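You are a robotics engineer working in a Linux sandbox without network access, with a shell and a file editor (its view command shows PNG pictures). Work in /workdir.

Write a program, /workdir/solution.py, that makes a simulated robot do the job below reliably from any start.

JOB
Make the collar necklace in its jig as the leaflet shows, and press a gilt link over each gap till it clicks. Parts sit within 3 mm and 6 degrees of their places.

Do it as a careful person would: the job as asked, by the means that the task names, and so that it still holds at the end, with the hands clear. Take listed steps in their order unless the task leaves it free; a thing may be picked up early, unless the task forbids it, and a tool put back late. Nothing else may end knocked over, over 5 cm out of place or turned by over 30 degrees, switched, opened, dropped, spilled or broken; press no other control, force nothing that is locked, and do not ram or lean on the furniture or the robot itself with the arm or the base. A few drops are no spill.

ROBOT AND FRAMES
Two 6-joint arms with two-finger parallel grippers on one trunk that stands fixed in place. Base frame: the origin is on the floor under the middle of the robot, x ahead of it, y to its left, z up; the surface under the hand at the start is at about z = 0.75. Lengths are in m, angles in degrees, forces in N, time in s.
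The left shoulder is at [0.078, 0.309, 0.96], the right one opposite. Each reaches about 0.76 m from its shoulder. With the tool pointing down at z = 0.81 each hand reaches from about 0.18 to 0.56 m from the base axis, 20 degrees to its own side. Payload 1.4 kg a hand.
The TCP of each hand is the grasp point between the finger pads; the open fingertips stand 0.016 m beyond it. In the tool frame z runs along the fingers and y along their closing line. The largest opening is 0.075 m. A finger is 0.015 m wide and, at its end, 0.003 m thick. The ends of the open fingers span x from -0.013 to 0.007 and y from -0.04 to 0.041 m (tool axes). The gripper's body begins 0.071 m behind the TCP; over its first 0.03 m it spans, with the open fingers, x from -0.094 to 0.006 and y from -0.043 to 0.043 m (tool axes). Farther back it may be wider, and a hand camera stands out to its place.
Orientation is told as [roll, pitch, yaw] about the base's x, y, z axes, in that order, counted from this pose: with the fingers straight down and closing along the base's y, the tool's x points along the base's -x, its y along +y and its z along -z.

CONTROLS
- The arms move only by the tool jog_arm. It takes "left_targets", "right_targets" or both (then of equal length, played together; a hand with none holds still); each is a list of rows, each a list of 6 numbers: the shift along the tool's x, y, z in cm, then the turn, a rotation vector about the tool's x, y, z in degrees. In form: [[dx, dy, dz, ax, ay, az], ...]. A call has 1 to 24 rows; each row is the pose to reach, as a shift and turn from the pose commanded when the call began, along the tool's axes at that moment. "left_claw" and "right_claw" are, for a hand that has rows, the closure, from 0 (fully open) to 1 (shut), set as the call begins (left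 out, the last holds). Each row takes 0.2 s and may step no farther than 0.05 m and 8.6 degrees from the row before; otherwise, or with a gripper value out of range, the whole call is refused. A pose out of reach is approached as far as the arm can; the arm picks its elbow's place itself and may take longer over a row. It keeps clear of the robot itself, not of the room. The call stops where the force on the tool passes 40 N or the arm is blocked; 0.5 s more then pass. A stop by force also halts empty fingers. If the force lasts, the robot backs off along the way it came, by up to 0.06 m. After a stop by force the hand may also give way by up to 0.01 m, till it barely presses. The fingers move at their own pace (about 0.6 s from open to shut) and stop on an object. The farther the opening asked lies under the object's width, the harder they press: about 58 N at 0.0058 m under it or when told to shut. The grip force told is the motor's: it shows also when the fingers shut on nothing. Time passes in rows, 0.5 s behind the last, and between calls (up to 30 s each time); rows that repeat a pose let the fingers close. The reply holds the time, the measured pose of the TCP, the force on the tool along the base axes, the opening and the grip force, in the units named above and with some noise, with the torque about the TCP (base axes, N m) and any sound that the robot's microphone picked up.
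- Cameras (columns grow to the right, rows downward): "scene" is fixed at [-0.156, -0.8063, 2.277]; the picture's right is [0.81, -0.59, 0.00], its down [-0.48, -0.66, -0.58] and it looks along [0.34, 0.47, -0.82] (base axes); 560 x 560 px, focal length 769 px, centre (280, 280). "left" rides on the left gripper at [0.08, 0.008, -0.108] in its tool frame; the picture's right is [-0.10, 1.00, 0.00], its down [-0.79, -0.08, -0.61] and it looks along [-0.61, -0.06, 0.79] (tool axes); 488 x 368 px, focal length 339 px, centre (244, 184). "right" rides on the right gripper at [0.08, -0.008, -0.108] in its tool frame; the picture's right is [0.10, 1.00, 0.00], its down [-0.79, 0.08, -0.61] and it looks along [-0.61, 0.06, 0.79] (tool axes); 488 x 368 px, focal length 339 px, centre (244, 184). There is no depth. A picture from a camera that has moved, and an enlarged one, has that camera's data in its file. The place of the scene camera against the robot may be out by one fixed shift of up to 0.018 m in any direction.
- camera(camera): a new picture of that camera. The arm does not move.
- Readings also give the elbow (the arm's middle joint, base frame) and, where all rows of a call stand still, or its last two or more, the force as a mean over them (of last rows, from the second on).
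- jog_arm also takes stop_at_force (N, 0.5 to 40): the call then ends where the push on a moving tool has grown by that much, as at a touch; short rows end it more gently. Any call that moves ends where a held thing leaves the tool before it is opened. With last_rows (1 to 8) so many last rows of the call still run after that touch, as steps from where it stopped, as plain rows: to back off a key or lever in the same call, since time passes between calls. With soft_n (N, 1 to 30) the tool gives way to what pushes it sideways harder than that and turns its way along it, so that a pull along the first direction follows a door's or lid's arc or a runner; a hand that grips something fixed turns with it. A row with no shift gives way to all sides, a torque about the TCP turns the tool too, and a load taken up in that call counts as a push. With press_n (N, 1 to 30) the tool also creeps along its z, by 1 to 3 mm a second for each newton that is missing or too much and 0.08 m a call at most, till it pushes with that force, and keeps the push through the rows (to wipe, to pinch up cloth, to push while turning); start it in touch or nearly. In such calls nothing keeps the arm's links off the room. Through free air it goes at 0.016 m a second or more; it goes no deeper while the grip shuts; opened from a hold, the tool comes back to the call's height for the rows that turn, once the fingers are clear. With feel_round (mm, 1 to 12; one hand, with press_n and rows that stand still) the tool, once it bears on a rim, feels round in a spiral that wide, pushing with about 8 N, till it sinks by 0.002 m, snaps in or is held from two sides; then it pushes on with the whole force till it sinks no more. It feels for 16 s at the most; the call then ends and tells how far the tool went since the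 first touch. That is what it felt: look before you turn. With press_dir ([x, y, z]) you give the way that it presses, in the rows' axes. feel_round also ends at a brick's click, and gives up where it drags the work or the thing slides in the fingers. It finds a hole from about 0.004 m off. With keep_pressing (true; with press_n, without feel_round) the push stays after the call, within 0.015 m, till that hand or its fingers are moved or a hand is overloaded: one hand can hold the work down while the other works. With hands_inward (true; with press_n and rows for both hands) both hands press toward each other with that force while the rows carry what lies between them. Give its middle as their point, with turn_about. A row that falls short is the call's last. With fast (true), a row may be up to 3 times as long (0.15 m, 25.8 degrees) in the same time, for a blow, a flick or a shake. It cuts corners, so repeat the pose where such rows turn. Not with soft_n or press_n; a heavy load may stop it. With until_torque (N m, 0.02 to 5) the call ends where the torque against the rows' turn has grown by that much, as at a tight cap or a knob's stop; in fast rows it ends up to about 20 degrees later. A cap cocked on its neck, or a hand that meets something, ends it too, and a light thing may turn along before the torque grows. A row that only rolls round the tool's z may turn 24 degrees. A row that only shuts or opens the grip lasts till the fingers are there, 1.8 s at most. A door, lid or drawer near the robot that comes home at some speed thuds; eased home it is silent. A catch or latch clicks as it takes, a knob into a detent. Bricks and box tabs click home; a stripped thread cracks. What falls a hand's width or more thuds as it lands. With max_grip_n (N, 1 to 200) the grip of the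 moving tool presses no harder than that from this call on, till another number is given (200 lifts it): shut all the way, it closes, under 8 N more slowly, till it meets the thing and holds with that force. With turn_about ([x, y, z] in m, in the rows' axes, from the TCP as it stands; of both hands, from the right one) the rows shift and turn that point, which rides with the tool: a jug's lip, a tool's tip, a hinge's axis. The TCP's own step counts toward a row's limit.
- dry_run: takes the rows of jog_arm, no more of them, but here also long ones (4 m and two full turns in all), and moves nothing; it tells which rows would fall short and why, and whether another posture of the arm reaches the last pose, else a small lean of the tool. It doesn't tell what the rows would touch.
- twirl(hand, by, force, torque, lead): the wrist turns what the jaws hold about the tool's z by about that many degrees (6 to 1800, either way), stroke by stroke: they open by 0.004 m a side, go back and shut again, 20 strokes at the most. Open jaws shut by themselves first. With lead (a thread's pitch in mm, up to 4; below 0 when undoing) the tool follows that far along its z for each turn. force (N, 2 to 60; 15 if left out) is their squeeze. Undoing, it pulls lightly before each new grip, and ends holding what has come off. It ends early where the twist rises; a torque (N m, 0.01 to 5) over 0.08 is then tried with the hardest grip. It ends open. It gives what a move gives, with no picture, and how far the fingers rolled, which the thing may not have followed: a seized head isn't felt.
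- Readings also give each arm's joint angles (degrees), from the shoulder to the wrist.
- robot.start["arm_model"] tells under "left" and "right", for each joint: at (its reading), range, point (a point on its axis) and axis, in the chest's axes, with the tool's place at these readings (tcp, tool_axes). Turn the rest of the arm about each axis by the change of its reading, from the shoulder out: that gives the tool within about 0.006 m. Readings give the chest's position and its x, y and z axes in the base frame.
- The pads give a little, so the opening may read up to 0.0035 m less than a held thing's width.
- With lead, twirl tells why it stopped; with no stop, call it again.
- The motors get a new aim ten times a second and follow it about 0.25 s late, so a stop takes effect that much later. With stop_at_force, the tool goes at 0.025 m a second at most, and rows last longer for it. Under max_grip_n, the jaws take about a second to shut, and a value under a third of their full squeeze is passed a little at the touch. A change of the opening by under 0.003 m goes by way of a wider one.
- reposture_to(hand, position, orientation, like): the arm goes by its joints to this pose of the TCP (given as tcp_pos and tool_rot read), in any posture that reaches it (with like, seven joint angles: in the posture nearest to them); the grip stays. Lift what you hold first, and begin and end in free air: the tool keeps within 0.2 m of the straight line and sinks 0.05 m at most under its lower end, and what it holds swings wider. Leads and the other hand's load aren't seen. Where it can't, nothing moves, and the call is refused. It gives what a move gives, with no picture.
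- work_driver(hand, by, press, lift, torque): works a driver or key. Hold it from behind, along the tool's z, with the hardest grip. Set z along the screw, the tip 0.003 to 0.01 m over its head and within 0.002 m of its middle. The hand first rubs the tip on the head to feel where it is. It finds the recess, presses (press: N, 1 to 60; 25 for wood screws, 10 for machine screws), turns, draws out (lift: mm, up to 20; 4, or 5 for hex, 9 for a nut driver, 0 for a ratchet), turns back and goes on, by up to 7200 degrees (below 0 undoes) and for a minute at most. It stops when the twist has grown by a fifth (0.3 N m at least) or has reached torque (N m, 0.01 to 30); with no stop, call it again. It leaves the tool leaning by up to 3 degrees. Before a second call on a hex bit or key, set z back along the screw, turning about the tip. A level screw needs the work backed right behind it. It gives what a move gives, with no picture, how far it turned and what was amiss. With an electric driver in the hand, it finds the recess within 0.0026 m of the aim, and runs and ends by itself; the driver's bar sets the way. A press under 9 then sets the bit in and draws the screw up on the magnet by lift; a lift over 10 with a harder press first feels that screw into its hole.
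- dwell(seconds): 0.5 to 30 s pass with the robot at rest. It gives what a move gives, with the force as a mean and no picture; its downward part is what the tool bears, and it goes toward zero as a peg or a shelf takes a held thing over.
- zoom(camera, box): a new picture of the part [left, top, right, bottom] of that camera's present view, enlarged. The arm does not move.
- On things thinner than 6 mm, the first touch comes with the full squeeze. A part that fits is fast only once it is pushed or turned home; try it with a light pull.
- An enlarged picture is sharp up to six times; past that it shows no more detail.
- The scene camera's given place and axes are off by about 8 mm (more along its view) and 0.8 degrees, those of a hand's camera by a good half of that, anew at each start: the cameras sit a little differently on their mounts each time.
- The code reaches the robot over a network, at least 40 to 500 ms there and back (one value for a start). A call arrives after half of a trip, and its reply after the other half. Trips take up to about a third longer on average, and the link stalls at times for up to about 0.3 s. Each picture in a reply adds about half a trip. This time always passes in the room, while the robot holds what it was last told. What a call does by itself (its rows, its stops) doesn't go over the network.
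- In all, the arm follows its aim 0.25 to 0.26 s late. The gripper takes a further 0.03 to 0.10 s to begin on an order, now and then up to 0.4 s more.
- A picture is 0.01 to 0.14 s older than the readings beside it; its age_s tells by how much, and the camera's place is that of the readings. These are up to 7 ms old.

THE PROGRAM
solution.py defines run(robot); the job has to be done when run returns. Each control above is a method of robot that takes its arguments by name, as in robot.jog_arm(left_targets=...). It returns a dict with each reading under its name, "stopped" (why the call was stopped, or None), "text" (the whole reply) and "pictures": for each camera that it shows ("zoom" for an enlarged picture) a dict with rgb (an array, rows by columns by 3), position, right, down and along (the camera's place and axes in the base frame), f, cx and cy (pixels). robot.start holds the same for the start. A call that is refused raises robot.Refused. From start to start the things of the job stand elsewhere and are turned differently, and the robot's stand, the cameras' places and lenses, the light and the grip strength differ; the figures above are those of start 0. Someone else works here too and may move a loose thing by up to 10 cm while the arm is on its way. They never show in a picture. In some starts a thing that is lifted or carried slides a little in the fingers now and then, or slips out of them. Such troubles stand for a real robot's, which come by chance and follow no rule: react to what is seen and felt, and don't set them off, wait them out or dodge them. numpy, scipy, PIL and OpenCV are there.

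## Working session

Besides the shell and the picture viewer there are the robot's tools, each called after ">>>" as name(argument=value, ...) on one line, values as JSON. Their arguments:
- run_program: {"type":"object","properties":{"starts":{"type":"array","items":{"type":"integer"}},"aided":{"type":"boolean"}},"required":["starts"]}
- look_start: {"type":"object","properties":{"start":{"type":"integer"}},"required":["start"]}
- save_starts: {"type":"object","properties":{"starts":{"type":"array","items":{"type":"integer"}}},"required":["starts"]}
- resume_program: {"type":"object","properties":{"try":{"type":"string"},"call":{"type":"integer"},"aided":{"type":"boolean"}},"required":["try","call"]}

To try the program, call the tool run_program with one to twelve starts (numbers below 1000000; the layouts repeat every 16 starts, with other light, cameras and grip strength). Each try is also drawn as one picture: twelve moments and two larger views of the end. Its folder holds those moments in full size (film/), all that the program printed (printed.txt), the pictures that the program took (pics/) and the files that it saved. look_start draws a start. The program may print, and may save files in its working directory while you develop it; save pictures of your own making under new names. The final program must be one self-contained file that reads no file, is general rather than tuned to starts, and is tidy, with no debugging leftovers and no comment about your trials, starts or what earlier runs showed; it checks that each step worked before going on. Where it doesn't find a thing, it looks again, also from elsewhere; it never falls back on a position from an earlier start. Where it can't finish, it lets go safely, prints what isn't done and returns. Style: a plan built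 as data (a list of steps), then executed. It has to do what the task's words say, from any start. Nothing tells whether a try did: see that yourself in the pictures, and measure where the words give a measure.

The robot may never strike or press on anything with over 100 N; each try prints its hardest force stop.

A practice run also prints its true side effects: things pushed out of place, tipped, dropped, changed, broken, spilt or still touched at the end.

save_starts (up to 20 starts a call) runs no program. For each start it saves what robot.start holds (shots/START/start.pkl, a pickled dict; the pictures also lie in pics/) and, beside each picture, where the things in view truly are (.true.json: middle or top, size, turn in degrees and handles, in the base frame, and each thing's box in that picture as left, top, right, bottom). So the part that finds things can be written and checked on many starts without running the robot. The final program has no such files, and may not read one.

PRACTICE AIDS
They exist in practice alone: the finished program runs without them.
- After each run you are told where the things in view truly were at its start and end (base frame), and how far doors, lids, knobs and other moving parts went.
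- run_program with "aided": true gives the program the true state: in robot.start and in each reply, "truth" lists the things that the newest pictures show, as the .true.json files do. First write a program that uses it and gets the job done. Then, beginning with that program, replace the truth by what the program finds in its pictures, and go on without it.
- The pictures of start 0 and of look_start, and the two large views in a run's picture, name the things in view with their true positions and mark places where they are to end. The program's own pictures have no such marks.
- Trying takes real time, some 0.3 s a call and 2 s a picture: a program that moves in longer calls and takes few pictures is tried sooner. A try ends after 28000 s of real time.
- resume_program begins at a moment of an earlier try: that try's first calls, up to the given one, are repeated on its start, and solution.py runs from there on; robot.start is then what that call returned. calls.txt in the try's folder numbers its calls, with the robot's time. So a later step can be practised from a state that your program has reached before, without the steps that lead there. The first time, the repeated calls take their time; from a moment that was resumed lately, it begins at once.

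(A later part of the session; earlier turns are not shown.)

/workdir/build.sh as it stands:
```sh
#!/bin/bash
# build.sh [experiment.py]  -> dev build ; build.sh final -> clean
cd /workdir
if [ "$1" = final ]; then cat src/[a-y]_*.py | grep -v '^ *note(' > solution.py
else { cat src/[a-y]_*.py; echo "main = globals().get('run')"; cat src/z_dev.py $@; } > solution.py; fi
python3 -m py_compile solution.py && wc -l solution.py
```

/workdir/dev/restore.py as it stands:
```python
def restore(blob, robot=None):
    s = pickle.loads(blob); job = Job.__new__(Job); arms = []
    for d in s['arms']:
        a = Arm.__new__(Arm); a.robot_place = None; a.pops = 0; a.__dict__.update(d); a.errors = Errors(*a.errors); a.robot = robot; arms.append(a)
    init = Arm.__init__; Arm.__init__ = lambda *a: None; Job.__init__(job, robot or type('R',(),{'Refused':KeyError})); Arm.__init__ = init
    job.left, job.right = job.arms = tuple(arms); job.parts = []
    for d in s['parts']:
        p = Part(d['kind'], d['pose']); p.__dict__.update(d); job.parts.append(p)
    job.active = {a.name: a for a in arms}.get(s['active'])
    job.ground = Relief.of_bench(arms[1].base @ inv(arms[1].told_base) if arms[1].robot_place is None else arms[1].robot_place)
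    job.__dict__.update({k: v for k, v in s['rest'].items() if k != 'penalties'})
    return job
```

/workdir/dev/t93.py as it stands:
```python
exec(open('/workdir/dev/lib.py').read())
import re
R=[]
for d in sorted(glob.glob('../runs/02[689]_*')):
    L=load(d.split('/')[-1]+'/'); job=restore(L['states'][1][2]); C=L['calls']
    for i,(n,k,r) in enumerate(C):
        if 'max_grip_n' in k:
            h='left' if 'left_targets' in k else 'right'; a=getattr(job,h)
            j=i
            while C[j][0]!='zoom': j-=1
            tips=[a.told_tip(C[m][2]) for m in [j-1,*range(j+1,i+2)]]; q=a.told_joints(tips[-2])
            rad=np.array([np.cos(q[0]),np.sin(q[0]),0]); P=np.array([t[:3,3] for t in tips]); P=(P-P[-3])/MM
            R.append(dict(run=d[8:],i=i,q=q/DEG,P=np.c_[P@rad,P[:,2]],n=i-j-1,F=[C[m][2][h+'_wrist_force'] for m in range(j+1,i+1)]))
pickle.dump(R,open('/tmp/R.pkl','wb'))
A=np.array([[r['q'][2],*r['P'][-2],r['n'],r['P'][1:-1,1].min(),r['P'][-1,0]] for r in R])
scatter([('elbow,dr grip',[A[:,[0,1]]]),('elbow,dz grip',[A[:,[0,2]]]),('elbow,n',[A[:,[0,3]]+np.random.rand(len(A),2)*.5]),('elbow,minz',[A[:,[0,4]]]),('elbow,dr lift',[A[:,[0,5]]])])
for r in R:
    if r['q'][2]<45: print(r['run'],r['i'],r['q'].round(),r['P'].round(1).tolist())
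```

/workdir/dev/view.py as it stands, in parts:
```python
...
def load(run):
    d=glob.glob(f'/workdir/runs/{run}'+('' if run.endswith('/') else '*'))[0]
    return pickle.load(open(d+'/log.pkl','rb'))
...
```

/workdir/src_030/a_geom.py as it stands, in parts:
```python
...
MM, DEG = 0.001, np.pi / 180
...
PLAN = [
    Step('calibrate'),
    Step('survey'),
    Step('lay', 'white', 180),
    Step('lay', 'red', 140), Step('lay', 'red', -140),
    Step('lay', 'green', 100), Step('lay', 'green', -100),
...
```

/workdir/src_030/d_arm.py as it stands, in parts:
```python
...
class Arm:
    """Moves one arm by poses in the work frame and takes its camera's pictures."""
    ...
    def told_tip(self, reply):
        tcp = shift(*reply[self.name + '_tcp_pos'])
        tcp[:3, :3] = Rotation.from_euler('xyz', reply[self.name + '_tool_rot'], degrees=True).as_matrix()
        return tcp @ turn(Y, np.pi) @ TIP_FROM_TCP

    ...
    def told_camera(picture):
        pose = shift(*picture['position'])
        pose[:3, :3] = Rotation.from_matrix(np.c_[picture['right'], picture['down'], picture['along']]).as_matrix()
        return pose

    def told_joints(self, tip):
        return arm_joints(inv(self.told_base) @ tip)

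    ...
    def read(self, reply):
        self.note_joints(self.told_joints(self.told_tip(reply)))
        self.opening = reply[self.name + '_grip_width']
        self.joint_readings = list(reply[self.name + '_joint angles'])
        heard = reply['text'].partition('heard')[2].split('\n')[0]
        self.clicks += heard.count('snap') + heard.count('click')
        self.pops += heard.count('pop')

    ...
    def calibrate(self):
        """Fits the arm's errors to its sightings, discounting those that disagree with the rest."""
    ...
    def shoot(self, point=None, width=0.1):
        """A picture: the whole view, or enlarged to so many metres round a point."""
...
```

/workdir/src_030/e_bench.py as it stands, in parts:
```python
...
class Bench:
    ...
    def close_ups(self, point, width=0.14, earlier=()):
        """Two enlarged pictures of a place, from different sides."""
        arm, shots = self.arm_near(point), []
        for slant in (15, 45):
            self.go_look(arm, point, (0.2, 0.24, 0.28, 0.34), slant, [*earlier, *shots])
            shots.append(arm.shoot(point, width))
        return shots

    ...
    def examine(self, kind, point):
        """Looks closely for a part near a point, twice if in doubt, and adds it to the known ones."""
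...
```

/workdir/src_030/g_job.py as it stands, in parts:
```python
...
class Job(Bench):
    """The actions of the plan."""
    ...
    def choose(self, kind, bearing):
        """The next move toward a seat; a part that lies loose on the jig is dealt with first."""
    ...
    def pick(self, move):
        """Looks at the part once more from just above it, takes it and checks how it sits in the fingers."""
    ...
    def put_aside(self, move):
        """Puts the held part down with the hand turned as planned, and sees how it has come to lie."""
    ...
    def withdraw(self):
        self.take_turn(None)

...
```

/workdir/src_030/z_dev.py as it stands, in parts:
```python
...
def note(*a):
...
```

```bash
cd /workdir/dev; cat > t94.py <<'E'
exec(open('/workdir/dev/lib.py').read())
R=[];G=[]
for d in sorted(glob.glob('../runs/02[689]_*')):
    L=load(d.split('/')[-1]+'/'); job=restore(L['states'][1][2]); C=L['calls']
    for p,tip,mount,op,bal,n in L['shots']:
        name,k,r=C[n-2]; h=C[n-1][1]['camera']
        if name!='jog_arm' or h+'_targets' not in k: continue
        a=getattr(job,h); rows=np.array(k[h+'_targets'])
        t0=a.told_tip(r); t1=a.told_camera(p)@inv(a.told_mount); q=a.told_joints(t0)
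        last=norm(rows[-1,:3]-rows[-2,:3])*10
        R.append((q[2]/DEG,last,norm((t1-t0)[:3,3])/MM))
    for i,(n,k,r) in enumerate(C):
        if 'max_grip_n' in k:
            h='left' if 'left_targets' in k else 'right'; a=getattr(job,h)
            q0,q1=(a.told_joints(a.told_tip(C[m][2])) for m in (i-1,i))
            G.append((q0[2]/DEG,*(q1-q0)/DEG,norm((a.told_tip(r)-a.told_tip(C[i-1][2]))[:3,3])/MM))
R=np.array(R);G=np.array(G)
for lo,hi in ((0,50),(50,70),(70,90),(90,120),(120,170)):
    m=(R[:,0]>lo)&(R[:,0]<=hi)
    for nm,s in (('rest',R[:,1]<.01),('small',(R[:,1]>.01)&(R[:,1]<3)),('big',R[:,1]>=3)):
        if (m&s).any(): print(lo,hi,nm,(m&s).sum(),np.percentile(R[m&s,2],[50,90,100]))
    g=G[(G[:,0]>lo)&(G[:,0]<=hi)]; print('   grip',len(g),np.percentile(g[:,-1],[50,90,100]),g[:,1:7].std(0))
E
python3 t94.py; python3 t93.py | cut -c1-330
```

```text
026_start149 459 [ 21.  71.  40.  46. -28. -42.] [[-1.8, 32.3], [-0.7, 11.6], [0.0, 0.0], [-0.1, -0.8], [-0.6, 29.8]]
028_start50 449 [56. 68. 44. 44.  3. 10.] [[-1.1, 36.4], [0.5, 13.8], [0.9, 1.9], [0.0, 0.0], [-2.4, -2.7], [-1.5, 28.6]]
028_start51 798 [  3.  75.  38.  31. -19. -20.] [[-1.4, 35.5], [-0.8, 11.9], [-0.3, 3.3], [0.0, 0.0], [-0.2, -0.5], [-1.8, 29.7]]
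028_start66 441 [55. 69. 43. 44.  3. 10.] [[-1.6, 34.2], [-1.3, 12.6], [0.0, 0.0], [0.6, 0.8], [-1.9, 30.3]]
028_start82 438 [55. 69. 42. 44.  3. 10.] [[-0.4, 35.9], [-0.2, 13.8], [0.3, 1.5], [-2.1, -0.3], [-2.1, -0.6], [0.5, -0.1], [0.0, 0.0], [0.9, 3.5], [-2.2, 28.3]]
029_start51 718 [  4.  75.  37.  32. -19. -20.] [[-0.2, 35.7], [-0.6, 9.2], [0.0, 0.0], [-0.3, 1.1], [0.7, 31.4]]
029_start67 725 [  3.  75.  39.  31. -19. -21.] [[2.2, 34.6], [0.8, 12.5], [0.4, 1.7], [0.0, 0.0], [0.8, 0.5], [-0.8, 31.2]]
029_start72 224 [ 6. 72. 37. 71.  2. 89.] [[1.6, 35.0], [0.3, 13.5], [0.0, 0.0], [1.4, 1.2], [-2.3, 29.4]]
029_start75 590 [20. 70. 40. 67.  3. 40.] [[2.0, 35.8], [-0.9, 10.0], [2.0, 4.1], [0.2, 2.1], [0.0, 0.0], [-2.0, -1.1], [-2.0, 30.6]]
029_start75 634 [16. 72. 43. 32. 24. 30.] [[1.1, 36.7], [-0.5, 9.6], [0.2, 2.7], [-2.8, -1.3], [-1.6, -0.0], [-0.6, -0.5], [0.0, 0.0], [1.0, 2.2], [-0.4, 28.8]]Traceback (most recent call last):
  File "/workdir/dev/t94.py", line 10, in <module>
    last=norm(rows[-1,:3]-rows[-2,:3])*10
                          ~~~~^^^^^^^
IndexError: index -2 is out of bounds for axis 0 with size 1
```

```bash
cd /workdir/dev; sed -i "s/if name!='jog_arm' or h+'_targets' not in k: continue/if name!='jog_arm' or len(k.get(h+'_targets',[]))<2: continue/" t94.py; python3 t94.py
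```

```text
0 50 rest 304 [0.54 1.17 5.78]
0 50 small 54 [0.63 1.56 4.08]
0 50 big 52 [0.71 1.77 3.44]
   grip 27 [1.89 3.54 4.59] [0.12 0.19 0.51 0.44 0.08 0.1 ]
50 70 rest 1288 [0.51 1.02 3.27]
50 70 small 146 [0.52 1.09 2.45]
50 70 big 166 [0.57 1.23 3.06]
   grip 80 [1.42 2.52 3.66] [0.11 0.12 0.26 0.25 0.07 0.09]
70 90 rest 1375 [0.48 0.9  2.56]
70 90 small 91 [0.51 1.1  2.61]
70 90 big 128 [0.55 1.16 2.32]
   grip 91 [1.16 2.19 3.84] [0.12 0.09 0.2  0.22 0.09 0.09]
90 120 rest 1634 [0.46 0.86 2.41]
90 120 small 108 [0.45 0.86 1.58]
90 120 big 362 [0.51 0.98 1.58]
   grip 320 [0.97 1.81 2.89] [0.13 0.08 0.13 0.18 0.08 0.1 ]
120 170 rest 707 [0.47 0.77 1.9 ]
120 170 small 26 [0.39 0.61 0.76]
120 170 big 265 [0.54 0.94 2.06]
   grip 280 [0.72 1.34 2.57] [0.13 0.08 0.1  0.18 0.09 0.11]
```

```bash
cd /workdir; ls shots/7 shots/7/pics; python3 - <<'E'
import json,glob
for f in glob.glob('/workdir/shots/7/**/*.true.json',recursive=True):
    j=json.load(open(f)); j=j if isinstance(j,list) else j.get('things',j)
    print(f,[t['name'] for t in j])
E
grep -n -A12 "from \[ *18[0-9]. -34" runs/028_start55/notes.txt runs/021_start39/notes.txt | cut -c1-230; ls dev/*.py | tr '\n' ' '; cat dev/restore.py
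```

```text
shots/7:
pics
start.pkl

shots/7/pics:
000_left.json
000_left.png
000_left.true.json
000_right.json
000_right.png
000_right.true.json
000_scene.json
000_scene.png
000_scene.true.json
/workdir/shots/7/pics/000_scene.true.json ['centre plaque', 'painted plaque', 'painted plaque', 'painted plaque', 'painted plaque', 'painted plaque', 'painted plaque', 'painted plaque', 'painted plaque', 'gilt link', 'gilt link', 'gilt link', 'gilt link', 'gilt link', 'gilt link', 'gilt link']
/workdir/shots/7/pics/000_right.true.json ['centre plaque', 'painted plaque', 'painted plaque', 'painted plaque', 'painted plaque', 'painted plaque', 'painted plaque', 'painted plaque', 'painted plaque', 'gilt link', 'gilt link', 'gilt link', 'gilt link', 'gilt link', 'gilt link', 'gilt link']
/workdir/shots/7/pics/000_left.true.json ['centre plaque', 'painted plaque', 'painted plaque', 'painted plaque', 'painted plaque', 'painted plaque', 'painted plaque', 'painted plaque', 'painted plaque', 'gilt link', 'gilt link', 'gilt link', 'gilt link', 'gilt link', 'gilt link', 'gilt link']
runs/028_start55/notes.txt:288:[646/180] MOVE link -40 from [ 189. -346. 759.] up -0.98 cost 26.7 right g876 w12+14 p-40>-50 via [-135. -110. 762.] up -1.00
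runs/028_start55/notes.txt-289-[649/181] hover [-1.1 2. -1.2 0. -0. 0.2] share 0.95/70 at [ 188. -344.2 757.7] tilt 170 err [0.7 1.6 0.7] yaw 0.3 truetilt 169
runs/028_start55/notes.txt-290-[652/181] at grasp [ 0. 0.4 0.1 0.2 -0. 0. ]
runs/028_start55/notes.txt-291-[653/181] gripped 11.2 [-1.9 0.8 -4. 0.3 0.3 -0. ]
runs/028_start55/notes.txt-292-[655/182] hold [ 1. -0.1 0.6 0.1 0.6 0. ] share 0.82/25 at [ 188.4 -344.8 787.8] tilt 169 err [ 2.1 1. -0.3] yaw 1.1 truetilt 170
runs/028_start55/notes.txt-293-[657/183] hold [ 0.7 0.2 0.3 -0.3 -1.5 -0.5] share 0.89/27 at [-133.9 -111.5 795.6] tilt 179 err [-1. 0.6 -0.4] yaw 0.7 truetilt 179
runs/028_start55/notes.txt-294-[666/185] examine link [-135. -110. 762.] share 0.95/129 at [-136.6 -109.4 763. ] tilt 180 err [-2.6 -0.4 1. ] yaw -0.2 truetilt 180
runs/028_start55/notes.txt-295-[666/185] MOVE link -40 from [-137. -109. 763.] up -1.00 cost 16.8 right g674 w29+14 p-50>28 via [-135. -110. 764.] up -0.21
runs/028_start55/notes.txt-296-[669/186] hover [ 1.9 1.6 0. -0.1 0. -0.2] share 0.91/76 at [-134.7 -107.8 763. ] tilt 180 err [-0.7 1.2 1. ] yaw -0.4 truetilt 180
runs/028_start55/notes.txt-297-[673/186] at grasp [-0.5 -0.3 0.2 -0.2 0.4 -0. ]
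runs/028_start55/notes.txt-298-[674/186] gripped 28.1 [-0.8 -1. -0.7 -0.4 0.5 -0.2]
runs/028_start55/notes.txt-299-[676/187] hold [ 0.6 -0.2 0.2 -0. -0.9 0. ] share 0.88/58 at [-132.4 -107. 795.5] tilt 178 err [-0.5 0.9 -0.5] yaw -0.3 truetilt 179
runs/028_start55/notes.txt-300-[679/188] hold [ 0.6 -0.1 0.1 -0. -1.3 0. ] share 0.85/59 at [-134.8 -109. 796.8] tilt 104 err [-2.9 -0.3 -1.2] yaw -0.3 truetilt 103
--
runs/021_start39/notes.txt:356:[853/226] MOVE link -80 from [ 189. -346. 759.] up -0.98 cost 25.8 right g876 w12+14 p-40>-50 via [-135. -110. 762.] up -1.00
runs/021_start39/notes.txt-357-[856/227] hover [-1.7 1.3 -1.4 0. 0. 0.3] share 0.97/72 at [ 187.2 -344.8 758.1] tilt 170 err [-0.2 0.9 1. ] yaw 0.5 truetilt 169
runs/021_start39/notes.txt-358-[860/227] at grasp [-0.7 0.6 0.7 0.2 0.2 0.2]
runs/021_start39/notes.txt-359-[861/227] gripped 11.0 [-1.9 0.3 0.8 0.2 0.5 0.1]
runs/021_start39/notes.txt-360-[863/228] hold [-0.7 -0. -0.3 -0. 0.2 -0. ] share 0.87/28 at [ 188.4 -345.3 786.8] tilt 170 err [1.1 0.5 0.7] yaw 0.4 truetilt 170
runs/021_start39/notes.txt-361-[865/229] hold [-0.5 0. -0.3 -0.1 0.3 0. ] share 0.81/28 at [-133.1 -112.4 793.5] tilt 179 err [-0.1 -0.4 -0.5] yaw -0.1 truetilt 179
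runs/021_start39/notes.txt-362-[874/231] examine link [-135. -110. 762.] share 0.93/130 at [-136.8 -111. 763.3] tilt 180 err [-1.8 -1. 1.3] yaw -0.3 truetilt 180
runs/021_start39/notes.txt-363-[874/231] MOVE link -80 from [-137. -111. 763.] up -1.00 cost 16.0 right g674 w29+14 p-50>28 via [-135. -110. 764.] up -0.21
runs/021_start39/notes.txt-364-[877/232] hover [ 0.9 0.1 -0.3 0. -0. 1. ] share 0.80/75 at [-135.9 -110.9 763.1] tilt 180 err [-0.9 -0.9 1.1] yaw 0.7 truetilt 180
runs/021_start39/notes.txt-365-[880/232] at grasp [-0. 0.4 -0.5 -0.1 0.1 -0. ]
runs/021_start39/notes.txt-366-[881/232] gripped 28.1 [-0.5 0.2 -0.8 -0.1 0.3 -0.1]
runs/021_start39/notes.txt-367-[883/233] hold [ 0.5 0. 0.2 -0.2 -0.6 0.3] share 0.77/56 at [-137.3 -111.2 794.8] tilt 179 err [-0.3 -0.3 -0.2] yaw 0.6 truetilt 180
runs/021_start39/notes.txt-368-[886/234] hold [ 0.3 -0.1 0.3 -0.1 0.2 0.2] share 0.87/58 at [-134.9 -109.5 797.6] tilt 102 err [-1.9 -0.9 0.4] yaw 0.4 truetilt 102
dev/base.py dev/c1.py dev/c2.py dev/c3.py dev/c4.py dev/chk.py dev/cr.py dev/e1.py dev/e2.py dev/e3.py dev/e4.py dev/e5.py dev/e6.py dev/e60.py dev/e61.py dev/e62.py dev/e63.py dev/e7.py dev/e8.py dev/ed.py dev/f1.py dev/fin.py dev/g1.py dev/g2.py dev/g3.py dev/kin.py dev/kin0.py dev/lib.py dev/near.py dev/plot.py dev/rect.py dev/restore.py dev/seq.py dev/sh.py dev/t1.py dev/t10.py dev/t11.py dev/t12.py dev/t13.py dev/t14.py dev/t15.py dev/t16.py dev/t17.py dev/t18.py dev/t19.py dev/t2.py dev/t20.py dev/t21.py dev/t22.py dev/t23.py dev/t24.py dev/t25.py dev/t26.py dev/t27.py dev/t28.py dev/t29.py dev/t3.py dev/t30.py dev/t31.py dev/t32.py dev/t33.py dev/t34.py dev/t35.py dev/t36.py dev/t37.py dev/t38.py dev/t39.py dev/t4.py dev/t40.py dev/t41.py dev/t42.py dev/t43.py dev/t44.py dev/t45.py dev/t46.py dev/t47.py dev/t48.py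 dev/t49.py dev/t5.py dev/t50.py dev/t51.py dev/t52.py dev/t53.py dev/t54.py dev/t55.py dev/t6.py dev/t60.py dev/t61.py dev/t62.py dev/t63.py dev/t64.py dev/t65.py dev/t66.py dev/t67.py dev/t68.py dev/t69.py dev/t7.py dev/t70.py dev/t71.py dev/t72.py dev/t73.py dev/t74.py dev/t75.py dev/t76.py dev/t77.py dev/t78.py dev/t79.py dev/t8.py dev/t80.py dev/t9.py dev/t90.py dev/t91.py dev/t92.py dev/t93.py dev/t94.py dev/view.py dev/vis0.py dev/x1.py dev/x2.py dev/x_slip.py dev/x_tamp.py def restore(blob, robot=None):
    s = pickle.loads(blob); job = Job.__new__(Job); arms = []
    for d in s['arms']:
        a = Arm.__new__(Arm); a.robot_place = None; a.pops = 0; a.__dict__.update(d); a.errors = Errors(*a.errors); a.robot = robot; arms.append(a)
    init = Arm.__init__; Arm.__init__ = lambda *a: None; Job.__init__(job, robot or type('R',(),{'Refused':KeyError})); Arm.__init__ = init
    job.left, job.right = job.arms = tuple(arms); job.parts = []
    for d in s['parts']:
        p = Part(d['kind'], d['pose']); p.__dict__.update(d); job.parts.append(p)
    job.active = {a.name: a for a in arms}.get(s['active'])
    job.ground = Relief.of_bench(arms[1].base @ inv(arms[1].told_base) if arms[1].robot_place is None else arms[1].robot_place)
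    job.__dict__.update({k: v for k, v in s['rest'].items() if k != 'penalties'})
    return job
```

```bash
cd /workdir/dev; python3 near.py 031_8647 0.699,-0.396,0.755 700 0.6 625; cat rect.py
```

```text
12
import glob,sys,cv2,numpy as np,json
from view import mont
ims=[];lab=[]
P=np.array([float(x) for x in sys.argv[2].split(',')]); N=int(sys.argv[3])
g=np.arange(.11,-.11,-.001); W=P+np.dstack([*np.meshgrid(g,g,indexing='ij'),np.zeros((len(g),)*2)])
for run in sys.argv[1].split(','):
  d='/workdir/runs/'+run.replace('_','_start'); C=[]
  for f in sorted(glob.glob(d+'/pics/*.png'),key=lambda s:int(s.split('/')[-1].split('_')[0])):
    j=json.load(open(f[:-3]+'json'))
    if 'position' not in j or 'scene' in f: continue
    c=(W-j['position'])@np.array([j['right'],j['down'],j['along']]).T
    if c[110,110,2]<.05: continue
    u=np.float32(c[...,:2]/c[...,2:].clip(.01)*j['f']+[j['cx'],j['cy']]); im=cv2.imread(f)[...,::-1]
    ok=((u>0)&(u<im.shape[1::-1])).all(2)[80:140,70:150].mean(); v=j['position']-P; dist=np.linalg.norm(v)
    if ok>.45 and dist<.5: C.append((int(f.split('/')[-1].split('_')[0]),dist,v[2]/dist*ok,cv2.remap(np.ascontiguousarray(im),u[...,0],u[...,1],1)))
  k=min((c for c in C if c[0]>400),key=lambda c:c[1])[0]
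  after=sorted(sorted([c for c in C if c[0]>k+8],key=lambda c:-c[2])[:N-1],key=lambda c:c[0])
  row=[[c for c in C if abs(c[0]-k)<9][0]]+after
  for i in range(N): ims.append(row[i][3] if i<len(row) else np.zeros_like(row[0][3])); lab.append(f'{run} {row[i][0]}' if i<len(row) else '')
mont(ims,'a',N,lab,1)
```

View /workdir/pics/a.png

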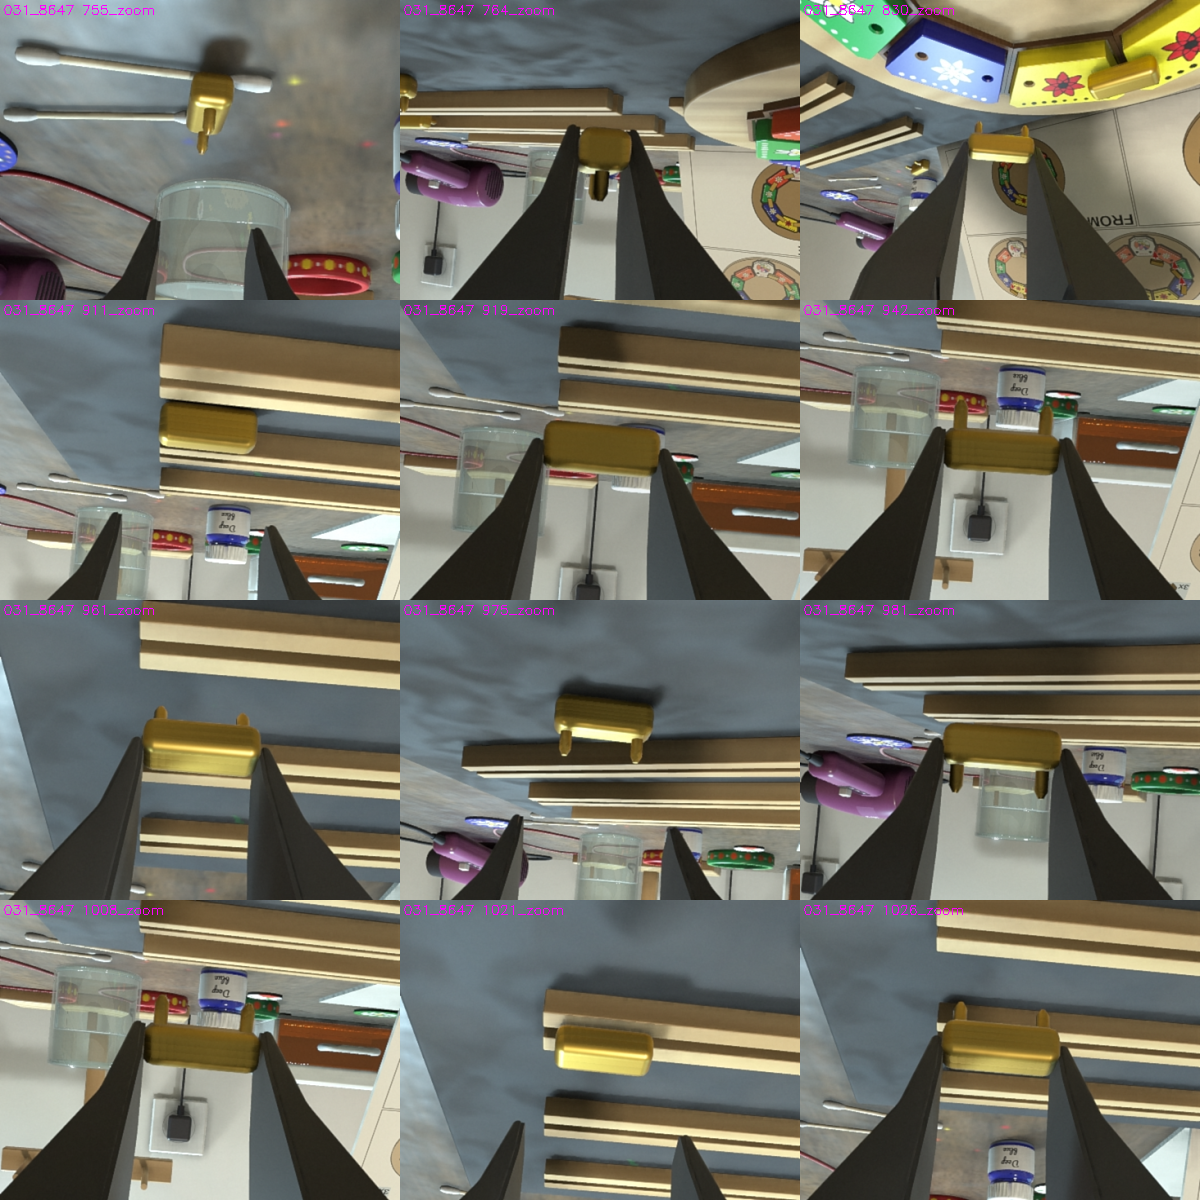

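```bash
cd /workdir; cat dev/x_tamp.py; python3 - <<'E'
import pickle
L=pickle.load(open('runs/028_start55/log.pkl','rb'))
print([(n,s) for n,s,b in L['states']])
for i in range(646,655):
    n,k,r=L['calls'][i]; print(i,n,{a:(b if 'targets' not in a else [[round(x,2) for x in row] for row in b[-3:]]) for a,b in k.items()},r.get('clock'),r.get('right_tcp_pos'),r.get('right_joint angles'),r.get('right_wrist_force'))
E
```

```text
_press = Job.press_home
_join = Job.join
def join(self, kind, bearing):
    G['skip'] = bearing in (160, 80, 0, -40, -120)
    _join(self, kind, bearing)
def press_home(self, clicks):
    if self.held and G['skip']:
        note('INJECT no press'); return True
    return _press(self, clicks)
def secure(self):
    for gap in (160, 120, 80, 40, 0, -40, -80, -120, -160):
        try: self.tamp(gap)
        except Setback as e: note('TAMPFAIL', gap, e)
    shots = self.jig_views(JIG[:3, 3], 0.26)
    for part in self.parts: note('FINAL', part.kind, part.bearing, self.sits(part.kind, part.bearing, shots)[0])
Job.join, Job.press_home, Job.secure = join, press_home, secure
[(0, ('calibrate', None, None)), (68, ('survey', None, None)), (156, ('lay', 'white', 180)), (178, ('lay', 'red', 140)), (227, ('lay', 'red', -140)), (273, ('lay', 'green', 100)), (295, ('lay', 'green', -100)), (339, ('lay', 'blue', 60)), (389, ('lay', 'blue', -60)), (434, ('lay', 'yellow', 20)), (459, ('lay', 'yellow', -20)), (517, ('inspect', None, None)), (521, ('survey', None, None)), (536, ('join', 'link', 160)), (554, ('join', 'link', 120)), (576, ('join', 'link', 80)), (602, ('join', 'link', 40)), (626, ('join', 'link', 0)), (646, ('join', 'link', -40)), (742, ('join', 'link', -80)), (803, ('join', 'link', -120)), (861, ('join', 'link', -160)), (923, ('secure', None, None)), (923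, ('withdraw', None, None))]
646 reposture_to {'hand': 'right', 'position': [0.5852999999999998, -0.055799999999999995, 0.8286999999999999], 'orientation': [-5.500000000000002, -52.699999999999996, 95.39999999999999], 'like': [14.9, 66.1, 0.0, 45.3, 48.0, 40.1, -68.1]} 1485.6 [0.5849, -0.0547, 0.8279] [15.0, 66.2, 0.0, 45.4, 47.8, 40.1, -68.0] [-6.3, -0.9, -0.5]
647 jog_arm {'right_targets': [[21.26, -10.34, -26.02, 79.21, 12.19, 73.62], [22.63, -10.02, -25.91, 80.77, 12.46, 75.66], [22.63, -10.02, -25.91, 80.77, 12.46, 75.66]], 'right_claw': 0.6533333333333333} 1490.3 [0.6949, -0.3937, 0.8154] [-6.4, 68.7, 0.0, 42.3, 27.5, 99.8, 8.0] [-12.8, 0.9, 0.1]
648 zoom {'camera': 'right', 'box': [107, 0, 366, 195]} None None None None
649 jog_arm {'right_targets': [[1.15, -0.02, 1.17, 0.07, 0.08, 0.1], [1.48, -0.05, 1.46, 0.13, 0.15, 0.15], [1.81, -0.09, 1.75, 0.2, 0.22, 0.19]]} 1493.2 [0.6907, -0.3958, 0.7867] [-6.7, 69.9, 0.0, 46.4, 22.9, 99.8, 8.3] [-14.1, 1.5, 1.9]
650 jog_arm {'right_targets': [[0.47, 0.14, 0.48, -0.21, -0.03, -0.28], [0.69, 0.05, 0.87, -0.09, -0.14, -0.34]]} 1494.6 [0.6915, -0.3968, 0.7785] [-6.8, 71.0, 0.0, 46.1, 22.0, 99.7, 8.3] [3.9, 0.2, 1.6]
651 jog_arm {'right_targets': [[-0.06, 0.12, -0.09, -0.1, -0.02, 0.09], [0.03, 0.11, 0.01, 0.02, -0.02, 0.06]]} 1495.9 [0.6918, -0.3956, 0.7776] [-6.7, 71.1, 0.0, 46.0, 22.0, 99.7, 8.3] [-0.8, -0.6, 0.5]
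652 jog_arm {'right_targets': [[-0.21, 0.16, -0.26, -0.39, -0.04, 0.09], [-0.21, 0.16, -0.26, -0.39, -0.04, 0.09], [-0.21, 0.16, -0.26, -0.39, -0.04, 0.09]], 'max_grip_n': 25, 'right_claw': 1.0} 1497.6 [0.69, -0.395, 0.7735] [-6.6, 71.1, 0.0, 46.9, 21.4, 99.7, 8.4] [-12.7, 1.5, 0.3]
653 jog_arm {'right_targets': [[-1.42, -0.0, -1.61, 0.14, -0.18, -0.2], [-1.92, 0.0, -2.13, 0.15, -0.25, -0.27], [-2.42, 0.01, -2.65, 0.15, -0.31, -0.34]]} 1499.6 [0.6903, -0.3939, 0.8049] [-6.5, 68.8, 0.0, 44.2, 26.5, 100.0, 8.4] [0.8, -0.4, -1.2]
654 zoom {'camera': 'right', 'box': [130, 80, 355, 249]} None None None None
```

```bash
cd /workdir; cat > solution.py <<'E'
def run(robot):
    def show(t, r): print(t, r['right_tcp_pos'], [r['right_joint angles'][i] for i in (1,3,4)], r['right_wrist_force'][0])
    z=[0,0,0,0,0,0]
    for _ in range(3): show('dwell', robot.dwell(seconds=0.5))
    for _ in range(4): show('zero', robot.jog_arm(right_targets=[z]*2))
    for s in (1,-1,1,-1):
        show('move', robot.jog_arm(right_targets=[[s*.35,0,s*.35,0,0,0],[s*.7,0,s*.7,0,0,0]]))
        for _ in range(2): show('dwell', robot.dwell(seconds=0.5))
        for _ in range(3): show('zero', robot.jog_arm(right_targets=[z]*2))
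E
```

```text
(no output)
```

>>> resume_program(try="028_start55", call=648)

```text
start 55: the program ran to its end; ended at 1534 s after 31 calls; force stops 0; side effects: none; picture: runs/032_start55/film.png
truly, at the start (base frame, m): centre plaque middle [0.356, -0.286, 0.763], turned -98.0 degrees; painted plaque middle [0.441, 0.221, 0.763], turned -9.0 degrees; painted plaque middle [0.597, 0.14, 0.763], turned 90.0 degrees; painted plaque middle [0.362, 0.306, 0.763], turned -105.0 degrees; painted plaque middle [0.488, 0.135, 0.763], turned -38.0 degrees; painted plaque middle [0.436, 0.336, 0.761], turned 32.0 degrees; painted plaque middle [0.52, 0.324, 0.762], turned 175.0 degrees; painted plaque middle [0.393, 0.14, 0.763], turned 90.0 degrees; painted plaque middle [0.573, 0.271, 0.763], turned 1.0 degrees; gilt link middle [0.699, -0.396, 0.761], turned 139.0 degrees; gilt link middle [0.611, -0.208, 0.768], turned -123.0 degrees; gilt link middle [0.676, -0.286, 0.756], turned -74.0 degrees; gilt link middle [0.348, -0.192, 0.766], turned -22.0 degrees; gilt link middle [0.438, -0.301, 0.766], turned 45.0 degrees; gilt link middle [0.509, -0.434, 0.758], turned 164.0 degrees; gilt link middle [0.387, -0.398, 0.766], turned -134.0 degrees
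truly, at the end (base frame, m): centre plaque middle [0.421, -0.05, 0.775], turned 90.0 degrees; painted plaque middle [0.451, 0.001, 0.775], turned 50.0 degrees; painted plaque middle [0.497, -0.128, 0.775], turned 170.0 degrees; painted plaque middle [0.55, -0.119, 0.775], turned -150.0 degrees; painted plaque middle [0.585, -0.024, 0.775], turned -70.0 degrees; painted plaque middle [0.585, -0.078, 0.775], turned -110.0 degrees; painted plaque middle [0.551, 0.018, 0.775], turned -31.0 degrees; painted plaque middle [0.498, 0.028, 0.775], turned 9.0 degrees; painted plaque middle [0.451, -0.101, 0.775], turned 130.0 degrees; gilt link middle [0.699, -0.396, 0.761], turned 139.0 degrees; gilt link middle [0.587, -0.051, 0.783], turned -71.0 degrees; gilt link middle [0.676, -0.286, 0.756], turned -74.0 degrees; gilt link middle [0.44, -0.024, 0.783], turned -90.0 degrees; gilt link middle [0.438, -0.301, 0.766], turned 45.0 degrees; gilt link middle [0.569, -0.002, 0.783], turned 150.0 degrees; gilt link middle [0.473, 0.016, 0.783], turned 49.0 degrees
dwell [0.6949, -0.3948, 0.8157] [68.7, 42.4, 27.5] -3.8
dwell [0.6949, -0.3948, 0.8157] [68.7, 42.3, 27.5] -3.9
dwell [0.6949, -0.3948, 0.8157] [68.7, 42.3, 27.5] -4.4
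zero [0.6949, -0.3949, 0.8157] [68.7, 42.3, 27.5] -4.5
zero [0.6949, -0.3949, 0.8157] [68.7, 42.3, 27.5] -4.0
zero [0.695, -0.3949, 0.8157] [68.7, 42.3, 27.5] -3.9
zero [0.695, -0.3949, 0.8157] [68.7, 42.3, 27.5] -3.0
move [0.6946, -0.3953, 0.8049] [69.5, 43.2, 26.0] 8.7
dwell [0.6945, -0.3953, 0.8042] [69.6, 43.2, 26.1] 0.3
dwell [0.6944, -0.3953, 0.8041] [69.6, 43.2, 26.1] 0.7
zero [0.6944, -0.3953, 0.8041] [69.6, 43.2, 26.1] 0.3
zero [0.6944, -0.3954, 0.804] [69.6, 43.2, 26.1] 0.2
zero [0.6943, -0.3954, 0.8039] [69.6, 43.2, 26.1] 1.7
move [0.6923, -0.3949, 0.8065] [69.5, 42.5, 27.5] -12.4
dwell [0.6929, -0.3951, 0.8077] [69.4, 42.4, 27.5] -1.3
dwell [0.6924, -0.3947, 0.8069] [69.4, 42.7, 27.4] 3.4
zero [0.6924, -0.3947, 0.8069] [69.4, 42.7, 27.4] 4.4
zero [0.6924, -0.3947, 0.8069] [69.4, 42.7, 27.4] 4.5
zero [0.6924, -0.3947, 0.8069] [69.4, 42.7, 27.4] 3.1
move [0.6933, -0.395, 0.8023] [69.5, 43.7, 25.9] 3.7
dwell [0.6932, -0.3951, 0.8021] [69.5, 43.7, 25.9] 0.6
dwell [0.6932, -0.3951, 0.8021] [69.5, 43.7, 25.9] 2.2
zero [0.6932, -0.3951, 0.8021] [69.5, 43.7, 25.9] 1.0
zero [0.6932, -0.3952, 0.802] [69.5, 43.7, 25.9] 1.7
zero [0.6931, -0.3952, 0.802] [69.5, 43.7, 25.9] 0.6
move [0.6929, -0.3951, 0.8076] [69.3, 42.8, 27.2] 2.1
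dwell [0.6928, -0.3951, 0.8073] [69.3, 42.7, 27.2] 0.7
dwell [0.6929, -0.3951, 0.8074] [69.3, 42.7, 27.2] 0.3
zero [0.6929, -0.3951, 0.8074] [69.3, 42.7, 27.2] -0.3
zero [0.6929, -0.3952, 0.8075] [69.3, 42.7, 27.2] 0.3
zero [0.6929, -0.3952, 0.8075] [69.3, 42.7, 27.2] 0.8
```

```bash
cd /workdir; cat > solution.py <<'E'
def run(robot):
    def show(r): return f"{r['right_tcp_pos'][0]*1000:.1f},{r['right_tcp_pos'][2]*1000:.1f} {[r['right_joint angles'][i] for i in (1,3,4)]} {r['right_wrist_force'][0]}"
    def go(t, rows, **k): print(t, show(robot.jog_arm(right_targets=[[s*.0707,0,s*.0707,0,0,0] for s in rows], **k)), '|', show(robot.dwell(seconds=1.5)))
    for name, rows in (('2', [6,12]), ('2+1', [6,12,12]), ('2+3', [6,12,12,12,12]), ('smooth', [1,3,6,9,11,12]), ('step', [3,3,3])):
        for s in (-1,1,-1,1): go(f'{name} {s}', [s*r for r in rows])
    for c in (1,.6,1,.6): go('claw', [0,0,0], right_claw=c, max_grip_n=25)
    for c,s in ((1,-3),(.6,3),(1,-3),(.6,3)): go('claw step', [s]*3, right_claw=c, max_grip_n=25)
E
```

```text
(no output)
```

>>> resume_program(try="028_start55", call=648)

```text
start 55: the program ran to its end; ended at 1610 s after 56 calls; force stops 0; side effects: none; picture: runs/033_start55/film.png
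truly, at the start (base frame, m): centre plaque middle [0.356, -0.286, 0.763], turned -98.0 degrees; painted plaque middle [0.441, 0.221, 0.763], turned -9.0 degrees; painted plaque middle [0.597, 0.14, 0.763], turned 90.0 degrees; painted plaque middle [0.362, 0.306, 0.763], turned -105.0 degrees; painted plaque middle [0.488, 0.135, 0.763], turned -38.0 degrees; painted plaque middle [0.436, 0.336, 0.761], turned 32.0 degrees; painted plaque middle [0.52, 0.324, 0.762], turned 175.0 degrees; painted plaque middle [0.393, 0.14, 0.763], turned 90.0 degrees; painted plaque middle [0.573, 0.271, 0.763], turned 1.0 degrees; gilt link middle [0.699, -0.396, 0.761], turned 139.0 degrees; gilt link middle [0.611, -0.208, 0.768], turned -123.0 degrees; gilt link middle [0.676, -0.286, 0.756], turned -74.0 degrees; gilt link middle [0.348, -0.192, 0.766], turned -22.0 degrees; gilt link middle [0.438, -0.301, 0.766], turned 45.0 degrees; gilt link middle [0.509, -0.434, 0.758], turned 164.0 degrees; gilt link middle [0.387, -0.398, 0.766], turned -134.0 degrees
truly, at the end (base frame, m): centre plaque middle [0.421, -0.05, 0.775], turned 90.0 degrees; painted plaque middle [0.451, 0.001, 0.775], turned 50.0 degrees; painted plaque middle [0.497, -0.128, 0.775], turned 170.0 degrees; painted plaque middle [0.55, -0.119, 0.775], turned -150.0 degrees; painted plaque middle [0.585, -0.024, 0.775], turned -70.0 degrees; painted plaque middle [0.585, -0.078, 0.775], turned -110.0 degrees; painted plaque middle [0.551, 0.018, 0.775], turned -31.0 degrees; painted plaque middle [0.498, 0.028, 0.775], turned 9.0 degrees; painted plaque middle [0.451, -0.101, 0.775], turned 130.0 degrees; gilt link middle [0.699, -0.396, 0.761], turned 139.0 degrees; gilt link middle [0.587, -0.051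, 0.783], turned -71.0 degrees; gilt link middle [0.676, -0.286, 0.756], turned -74.0 degrees; gilt link middle [0.44, -0.024, 0.783], turned -90.0 degrees; gilt link middle [0.438, -0.301, 0.766], turned 45.0 degrees; gilt link middle [0.569, -0.002, 0.783], turned 150.0 degrees; gilt link middle [0.473, 0.016, 0.783], turned 49.0 degrees
2 -1 693.4,821.3 [68.7, 40.8, 29.7] -8.4 | 694.0,822.5 [68.7, 40.7, 29.8] -2.4
2 1 692.9,811.8 [68.9, 42.7, 27.5] 9.6 | 692.8,811.3 [68.9, 42.7, 27.5] 0.4
2 -1 692.1,818.6 [68.6, 41.4, 29.3] -2.7 | 692.2,818.7 [68.6, 41.4, 29.3] -2.6
2 1 692.7,811.6 [68.9, 42.8, 27.5] 4.4 | 692.6,811.5 [68.9, 42.8, 27.5] 2.0
2+1 -1 694.1,823.6 [68.7, 40.4, 29.9] -3.4 | 694.2,823.7 [68.7, 40.4, 29.9] -2.7
2+1 1 693.5,812.0 [69.0, 42.4, 27.5] 3.3 | 693.4,811.8 [69.0, 42.4, 27.5] 2.0
2+1 -1 694.9,824.1 [68.7, 40.2, 29.8] -3.3 | 694.9,824.1 [68.7, 40.2, 29.8] -3.6
2+1 1 694.1,815.0 [68.9, 41.9, 28.0] 12.8 | 693.7,813.7 [69.0, 42.0, 28.0] 1.8
2+3 -1 692.7,819.1 [68.8, 41.0, 29.6] -2.3 | 692.8,819.3 [68.8, 40.9, 29.6] -1.1
2+3 1 691.2,808.6 [69.1, 42.9, 27.6] 2.8 | 691.2,808.6 [69.0, 42.9, 27.6] 2.4
2+3 -1 691.6,818.2 [68.6, 41.5, 29.4] -1.1 | 691.7,818.4 [68.6, 41.5, 29.4] -0.1
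2+3 1 693.8,814.3 [68.8, 42.4, 27.7] 0.8 | 693.8,814.2 [68.8, 42.4, 27.7] 0.9
smooth -1 692.8,820.3 [68.7, 41.0, 29.6] -6.9 | 693.0,820.6 [68.7, 41.0, 29.6] -2.1
smooth 1 692.3,811.0 [68.9, 42.7, 27.7] -0.5 | 692.4,811.1 [68.9, 42.7, 27.7] 0.6
smooth -1 694.0,822.9 [68.7, 40.7, 29.6] 0.9 | 694.2,822.4 [68.7, 40.7, 29.6] -1.8
smooth 1 692.2,810.4 [68.9, 42.9, 27.4] 3.6 | 692.1,810.2 [68.9, 42.9, 27.4] 0.9
step -1 691.9,810.8 [68.8, 42.9, 27.6] -2.1 | 691.9,810.9 [68.8, 42.8, 27.6] -1.6
step 1 693.3,811.5 [68.9, 42.7, 27.4] 2.6 | 693.2,811.4 [68.9, 42.7, 27.4] 1.4
step -1 693.1,813.7 [68.8, 42.4, 27.8] -3.3 | 693.2,813.8 [68.8, 42.4, 27.8] -2.6
step 1 693.1,811.1 [68.9, 42.8, 27.4] 2.1 | 693.0,811.0 [68.9, 42.8, 27.4] 1.5
claw 692.5,809.8 [68.9, 43.0, 27.2] -4.2 | 692.6,809.9 [68.9, 43.0, 27.2] -2.0
claw 693.4,812.1 [68.9, 42.6, 27.4] -2.5 | 693.4,812.1 [68.9, 42.6, 27.4] -2.4
claw 692.5,811.6 [69.0, 42.4, 27.9] -3.4 | 692.5,811.6 [69.0, 42.3, 27.9] -2.3
claw 692.7,811.7 [69.1, 42.3, 27.9] 1.4 | 692.7,811.7 [69.1, 42.3, 27.9] 1.2
claw step 693.4,813.9 [69.1, 41.9, 28.0] 15.3 | 692.0,810.3 [69.1, 42.3, 28.0] 2.8
claw step 692.8,811.6 [69.3, 41.7, 28.4] -0.5 | 692.8,811.6 [69.3, 41.7, 28.4] 0.4
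claw step 692.5,812.3 [68.9, 42.5, 27.8] -11.8 | 692.5,812.7 [68.8, 42.5, 27.8] -0.5
claw step 691.9,810.1 [68.9, 43.0, 27.3] 2.3 | 691.8,810.0 [68.9, 43.0, 27.3] 2.5
```

```bash
cd /workdir; cat > solution.py <<'E'
def run(robot):
    def go(rows, **k):
        r = robot.jog_arm(right_targets=[[s*.0707,0,s*.0707,0,0,0] for s in rows], **k)
        return f"{r['right_tcp_pos'][0]*1000-690:.1f},{r['right_tcp_pos'][2]*1000-810:.1f}({r['right_grip_width']*1000:.0f})"
    print('000', *(go([0,0,0]) for c in range(6)))
    print('0 claw', *(go([0], right_claw=c) for c in (1,.6)*3))
    print('000 claw', *(go([0]*3, right_claw=c) for c in (1,.6)*3))
    print('000 same claw', *(go([0]*3, right_claw=.6) for c in range(6)))
    print('0 claw max', *(go([0], right_claw=c, max_grip_n=25) for c in (1,.6)*3))
    print('tiny', *(go([s]) for s in (.01,-.01)*3))
    print('tiny3', *(go([s]*3) for s in (.2,-.2)*3))
    print('1mm', *(go([s]*3) for s in (1,-1)*3))
    print('1mm x8', *(go([s]*8) for s in (1,-1)*3))
    print('1mm stop', *(go([s]*3, stop_at_force=40) for s in (1,-1)*3))
    print('8mm stop', *(go([s/2,s,s], stop_at_force=40) for s in (8,-8)*4))
    print('8mm', *(go([s/2,s,s]) for s in (8,-8)*4))
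E
```

```text
(no output)
```

>>> resume_program(try="028_start55", call=648)

```text
start 55: the program ran to its end; ended at 1620 s after 76 calls; force stops 0; side effects: none; picture: runs/034_start55/film.png
truly, at the start (base frame, m): centre plaque middle [0.356, -0.286, 0.763], turned -98.0 degrees; painted plaque middle [0.441, 0.221, 0.763], turned -9.0 degrees; painted plaque middle [0.597, 0.14, 0.763], turned 90.0 degrees; painted plaque middle [0.362, 0.306, 0.763], turned -105.0 degrees; painted plaque middle [0.488, 0.135, 0.763], turned -38.0 degrees; painted plaque middle [0.436, 0.336, 0.761], turned 32.0 degrees; painted plaque middle [0.52, 0.324, 0.762], turned 175.0 degrees; painted plaque middle [0.393, 0.14, 0.763], turned 90.0 degrees; painted plaque middle [0.573, 0.271, 0.763], turned 1.0 degrees; gilt link middle [0.699, -0.396, 0.761], turned 139.0 degrees; gilt link middle [0.611, -0.208, 0.768], turned -123.0 degrees; gilt link middle [0.676, -0.286, 0.756], turned -74.0 degrees; gilt link middle [0.348, -0.192, 0.766], turned -22.0 degrees; gilt link middle [0.438, -0.301, 0.766], turned 45.0 degrees; gilt link middle [0.509, -0.434, 0.758], turned 164.0 degrees; gilt link middle [0.387, -0.398, 0.766], turned -134.0 degrees
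truly, at the end (base frame, m): centre plaque middle [0.421, -0.05, 0.775], turned 90.0 degrees; painted plaque middle [0.451, 0.001, 0.775], turned 50.0 degrees; painted plaque middle [0.497, -0.128, 0.775], turned 170.0 degrees; painted plaque middle [0.55, -0.119, 0.775], turned -150.0 degrees; painted plaque middle [0.585, -0.024, 0.775], turned -70.0 degrees; painted plaque middle [0.585, -0.078, 0.775], turned -110.0 degrees; painted plaque middle [0.551, 0.018, 0.775], turned -31.0 degrees; painted plaque middle [0.498, 0.028, 0.775], turned 9.0 degrees; painted plaque middle [0.451, -0.101, 0.775], turned 130.0 degrees; gilt link middle [0.699, -0.396, 0.761], turned 139.0 degrees; gilt link middle [0.587, -0.051, 0.783], turned -71.0 degrees; gilt link middle [0.676, -0.286, 0.756], turned -74.0 degrees; gilt link middle [0.44, -0.024, 0.783], turned -90.0 degrees; gilt link middle [0.438, -0.301, 0.766], turned 45.0 degrees; gilt link middle [0.569, -0.002, 0.783], turned 150.0 degrees; gilt link middle [0.473, 0.016, 0.783], turned 49.0 degrees
000 4.9,5.7(26) 4.9,5.7(26) 4.9,5.7(26) 4.9,5.7(26) 5.0,5.7(26) 5.0,5.7(26)
0 claw 3.5,0.0(0) 4.1,2.3(30) 3.1,-1.7(0) 3.6,0.9(30) 4.2,2.3(0) 3.4,-0.6(30)
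000 claw 4.0,2.4(0) 4.9,2.7(30) 2.6,-2.2(0) 4.7,3.4(30) 3.7,1.4(0) 4.1,1.6(30)
000 same claw 4.1,1.5(30) 4.0,1.5(30) 4.0,1.5(30) 4.0,1.4(30) 4.0,1.4(30) 4.0,1.3(30)
0 claw max 4.9,4.0(0) 2.7,-3.0(30) 4.2,1.9(0) 4.0,1.6(30) 4.0,2.1(0) 4.5,2.6(30)
tiny 4.5,2.5(30) 4.5,2.5(30) 4.5,2.5(30) 4.4,2.4(30) 4.4,2.4(30) 4.4,2.4(30)
tiny3 3.4,-0.2(30) 3.4,-0.2(30) 3.4,-0.2(30) 3.4,-0.3(30) 3.3,-0.2(30) 1.6,-3.2(30)
1mm 1.6,-3.3(30) 1.6,-3.1(30) 1.7,-3.1(30) 2.0,-2.6(30) 2.0,-2.5(30) 2.7,-1.5(30)
1mm x8 2.1,-2.9(30) 2.0,-2.8(30) 1.9,-3.2(30) 2.0,-2.2(30) 2.1,-3.1(30) 2.1,-2.8(30)
1mm stop 2.1,-2.8(30) 0.9,-4.0(30) 1.0,-3.8(30) 1.0,-3.8(30) 1.0,-3.8(30) 1.0,-3.8(30)
8mm stop -0.3,-11.6(30) 1.4,-4.0(30) 0.4,-9.0(30) 1.0,-3.6(30) 2.9,-5.2(30) 3.1,1.3(30) 1.8,-6.2(30) 1.3,-2.7(30)
8mm 2.4,-6.3(30) 3.1,0.9(30) 4.6,-0.5(30) 1.7,-1.9(30) 3.9,-3.4(30) 1.6,-3.0(30) 2.7,-5.8(30) 2.4,-1.0(30)
```

```bash
cd /workdir; cat > dev/x_bud.py <<'E'
_set = Arm.set_jaws
def set_jaws(self, opening, **options):
    P = np.array([.188, -.345, .755])
    if options: self.shoot(P, 0.16); note('PIC open')
    _set(self, opening, **options)
    if options: self.shoot(P, 0.16); note('PIC shut')
Arm.set_jaws = set_jaws
def main(robot):
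    job = Job(robot); note(job, PLAN[0]); job.calibrate(); note(job, PLAN[1])
    P = np.array([.188, -.345, .757])
    job.examine('link', P); note('PIC before')
    move = job.choose('link', -40); job.pick(move); arm = job.active
    arm.shoot(P, 0.16); note('PIC lifted')
    job.put_aside(move)
    job.close_ups(P); note('PIC after')
    job.withdraw()
E
./build.sh dev/x_bud.py
```

```text
1938 solution.py
```

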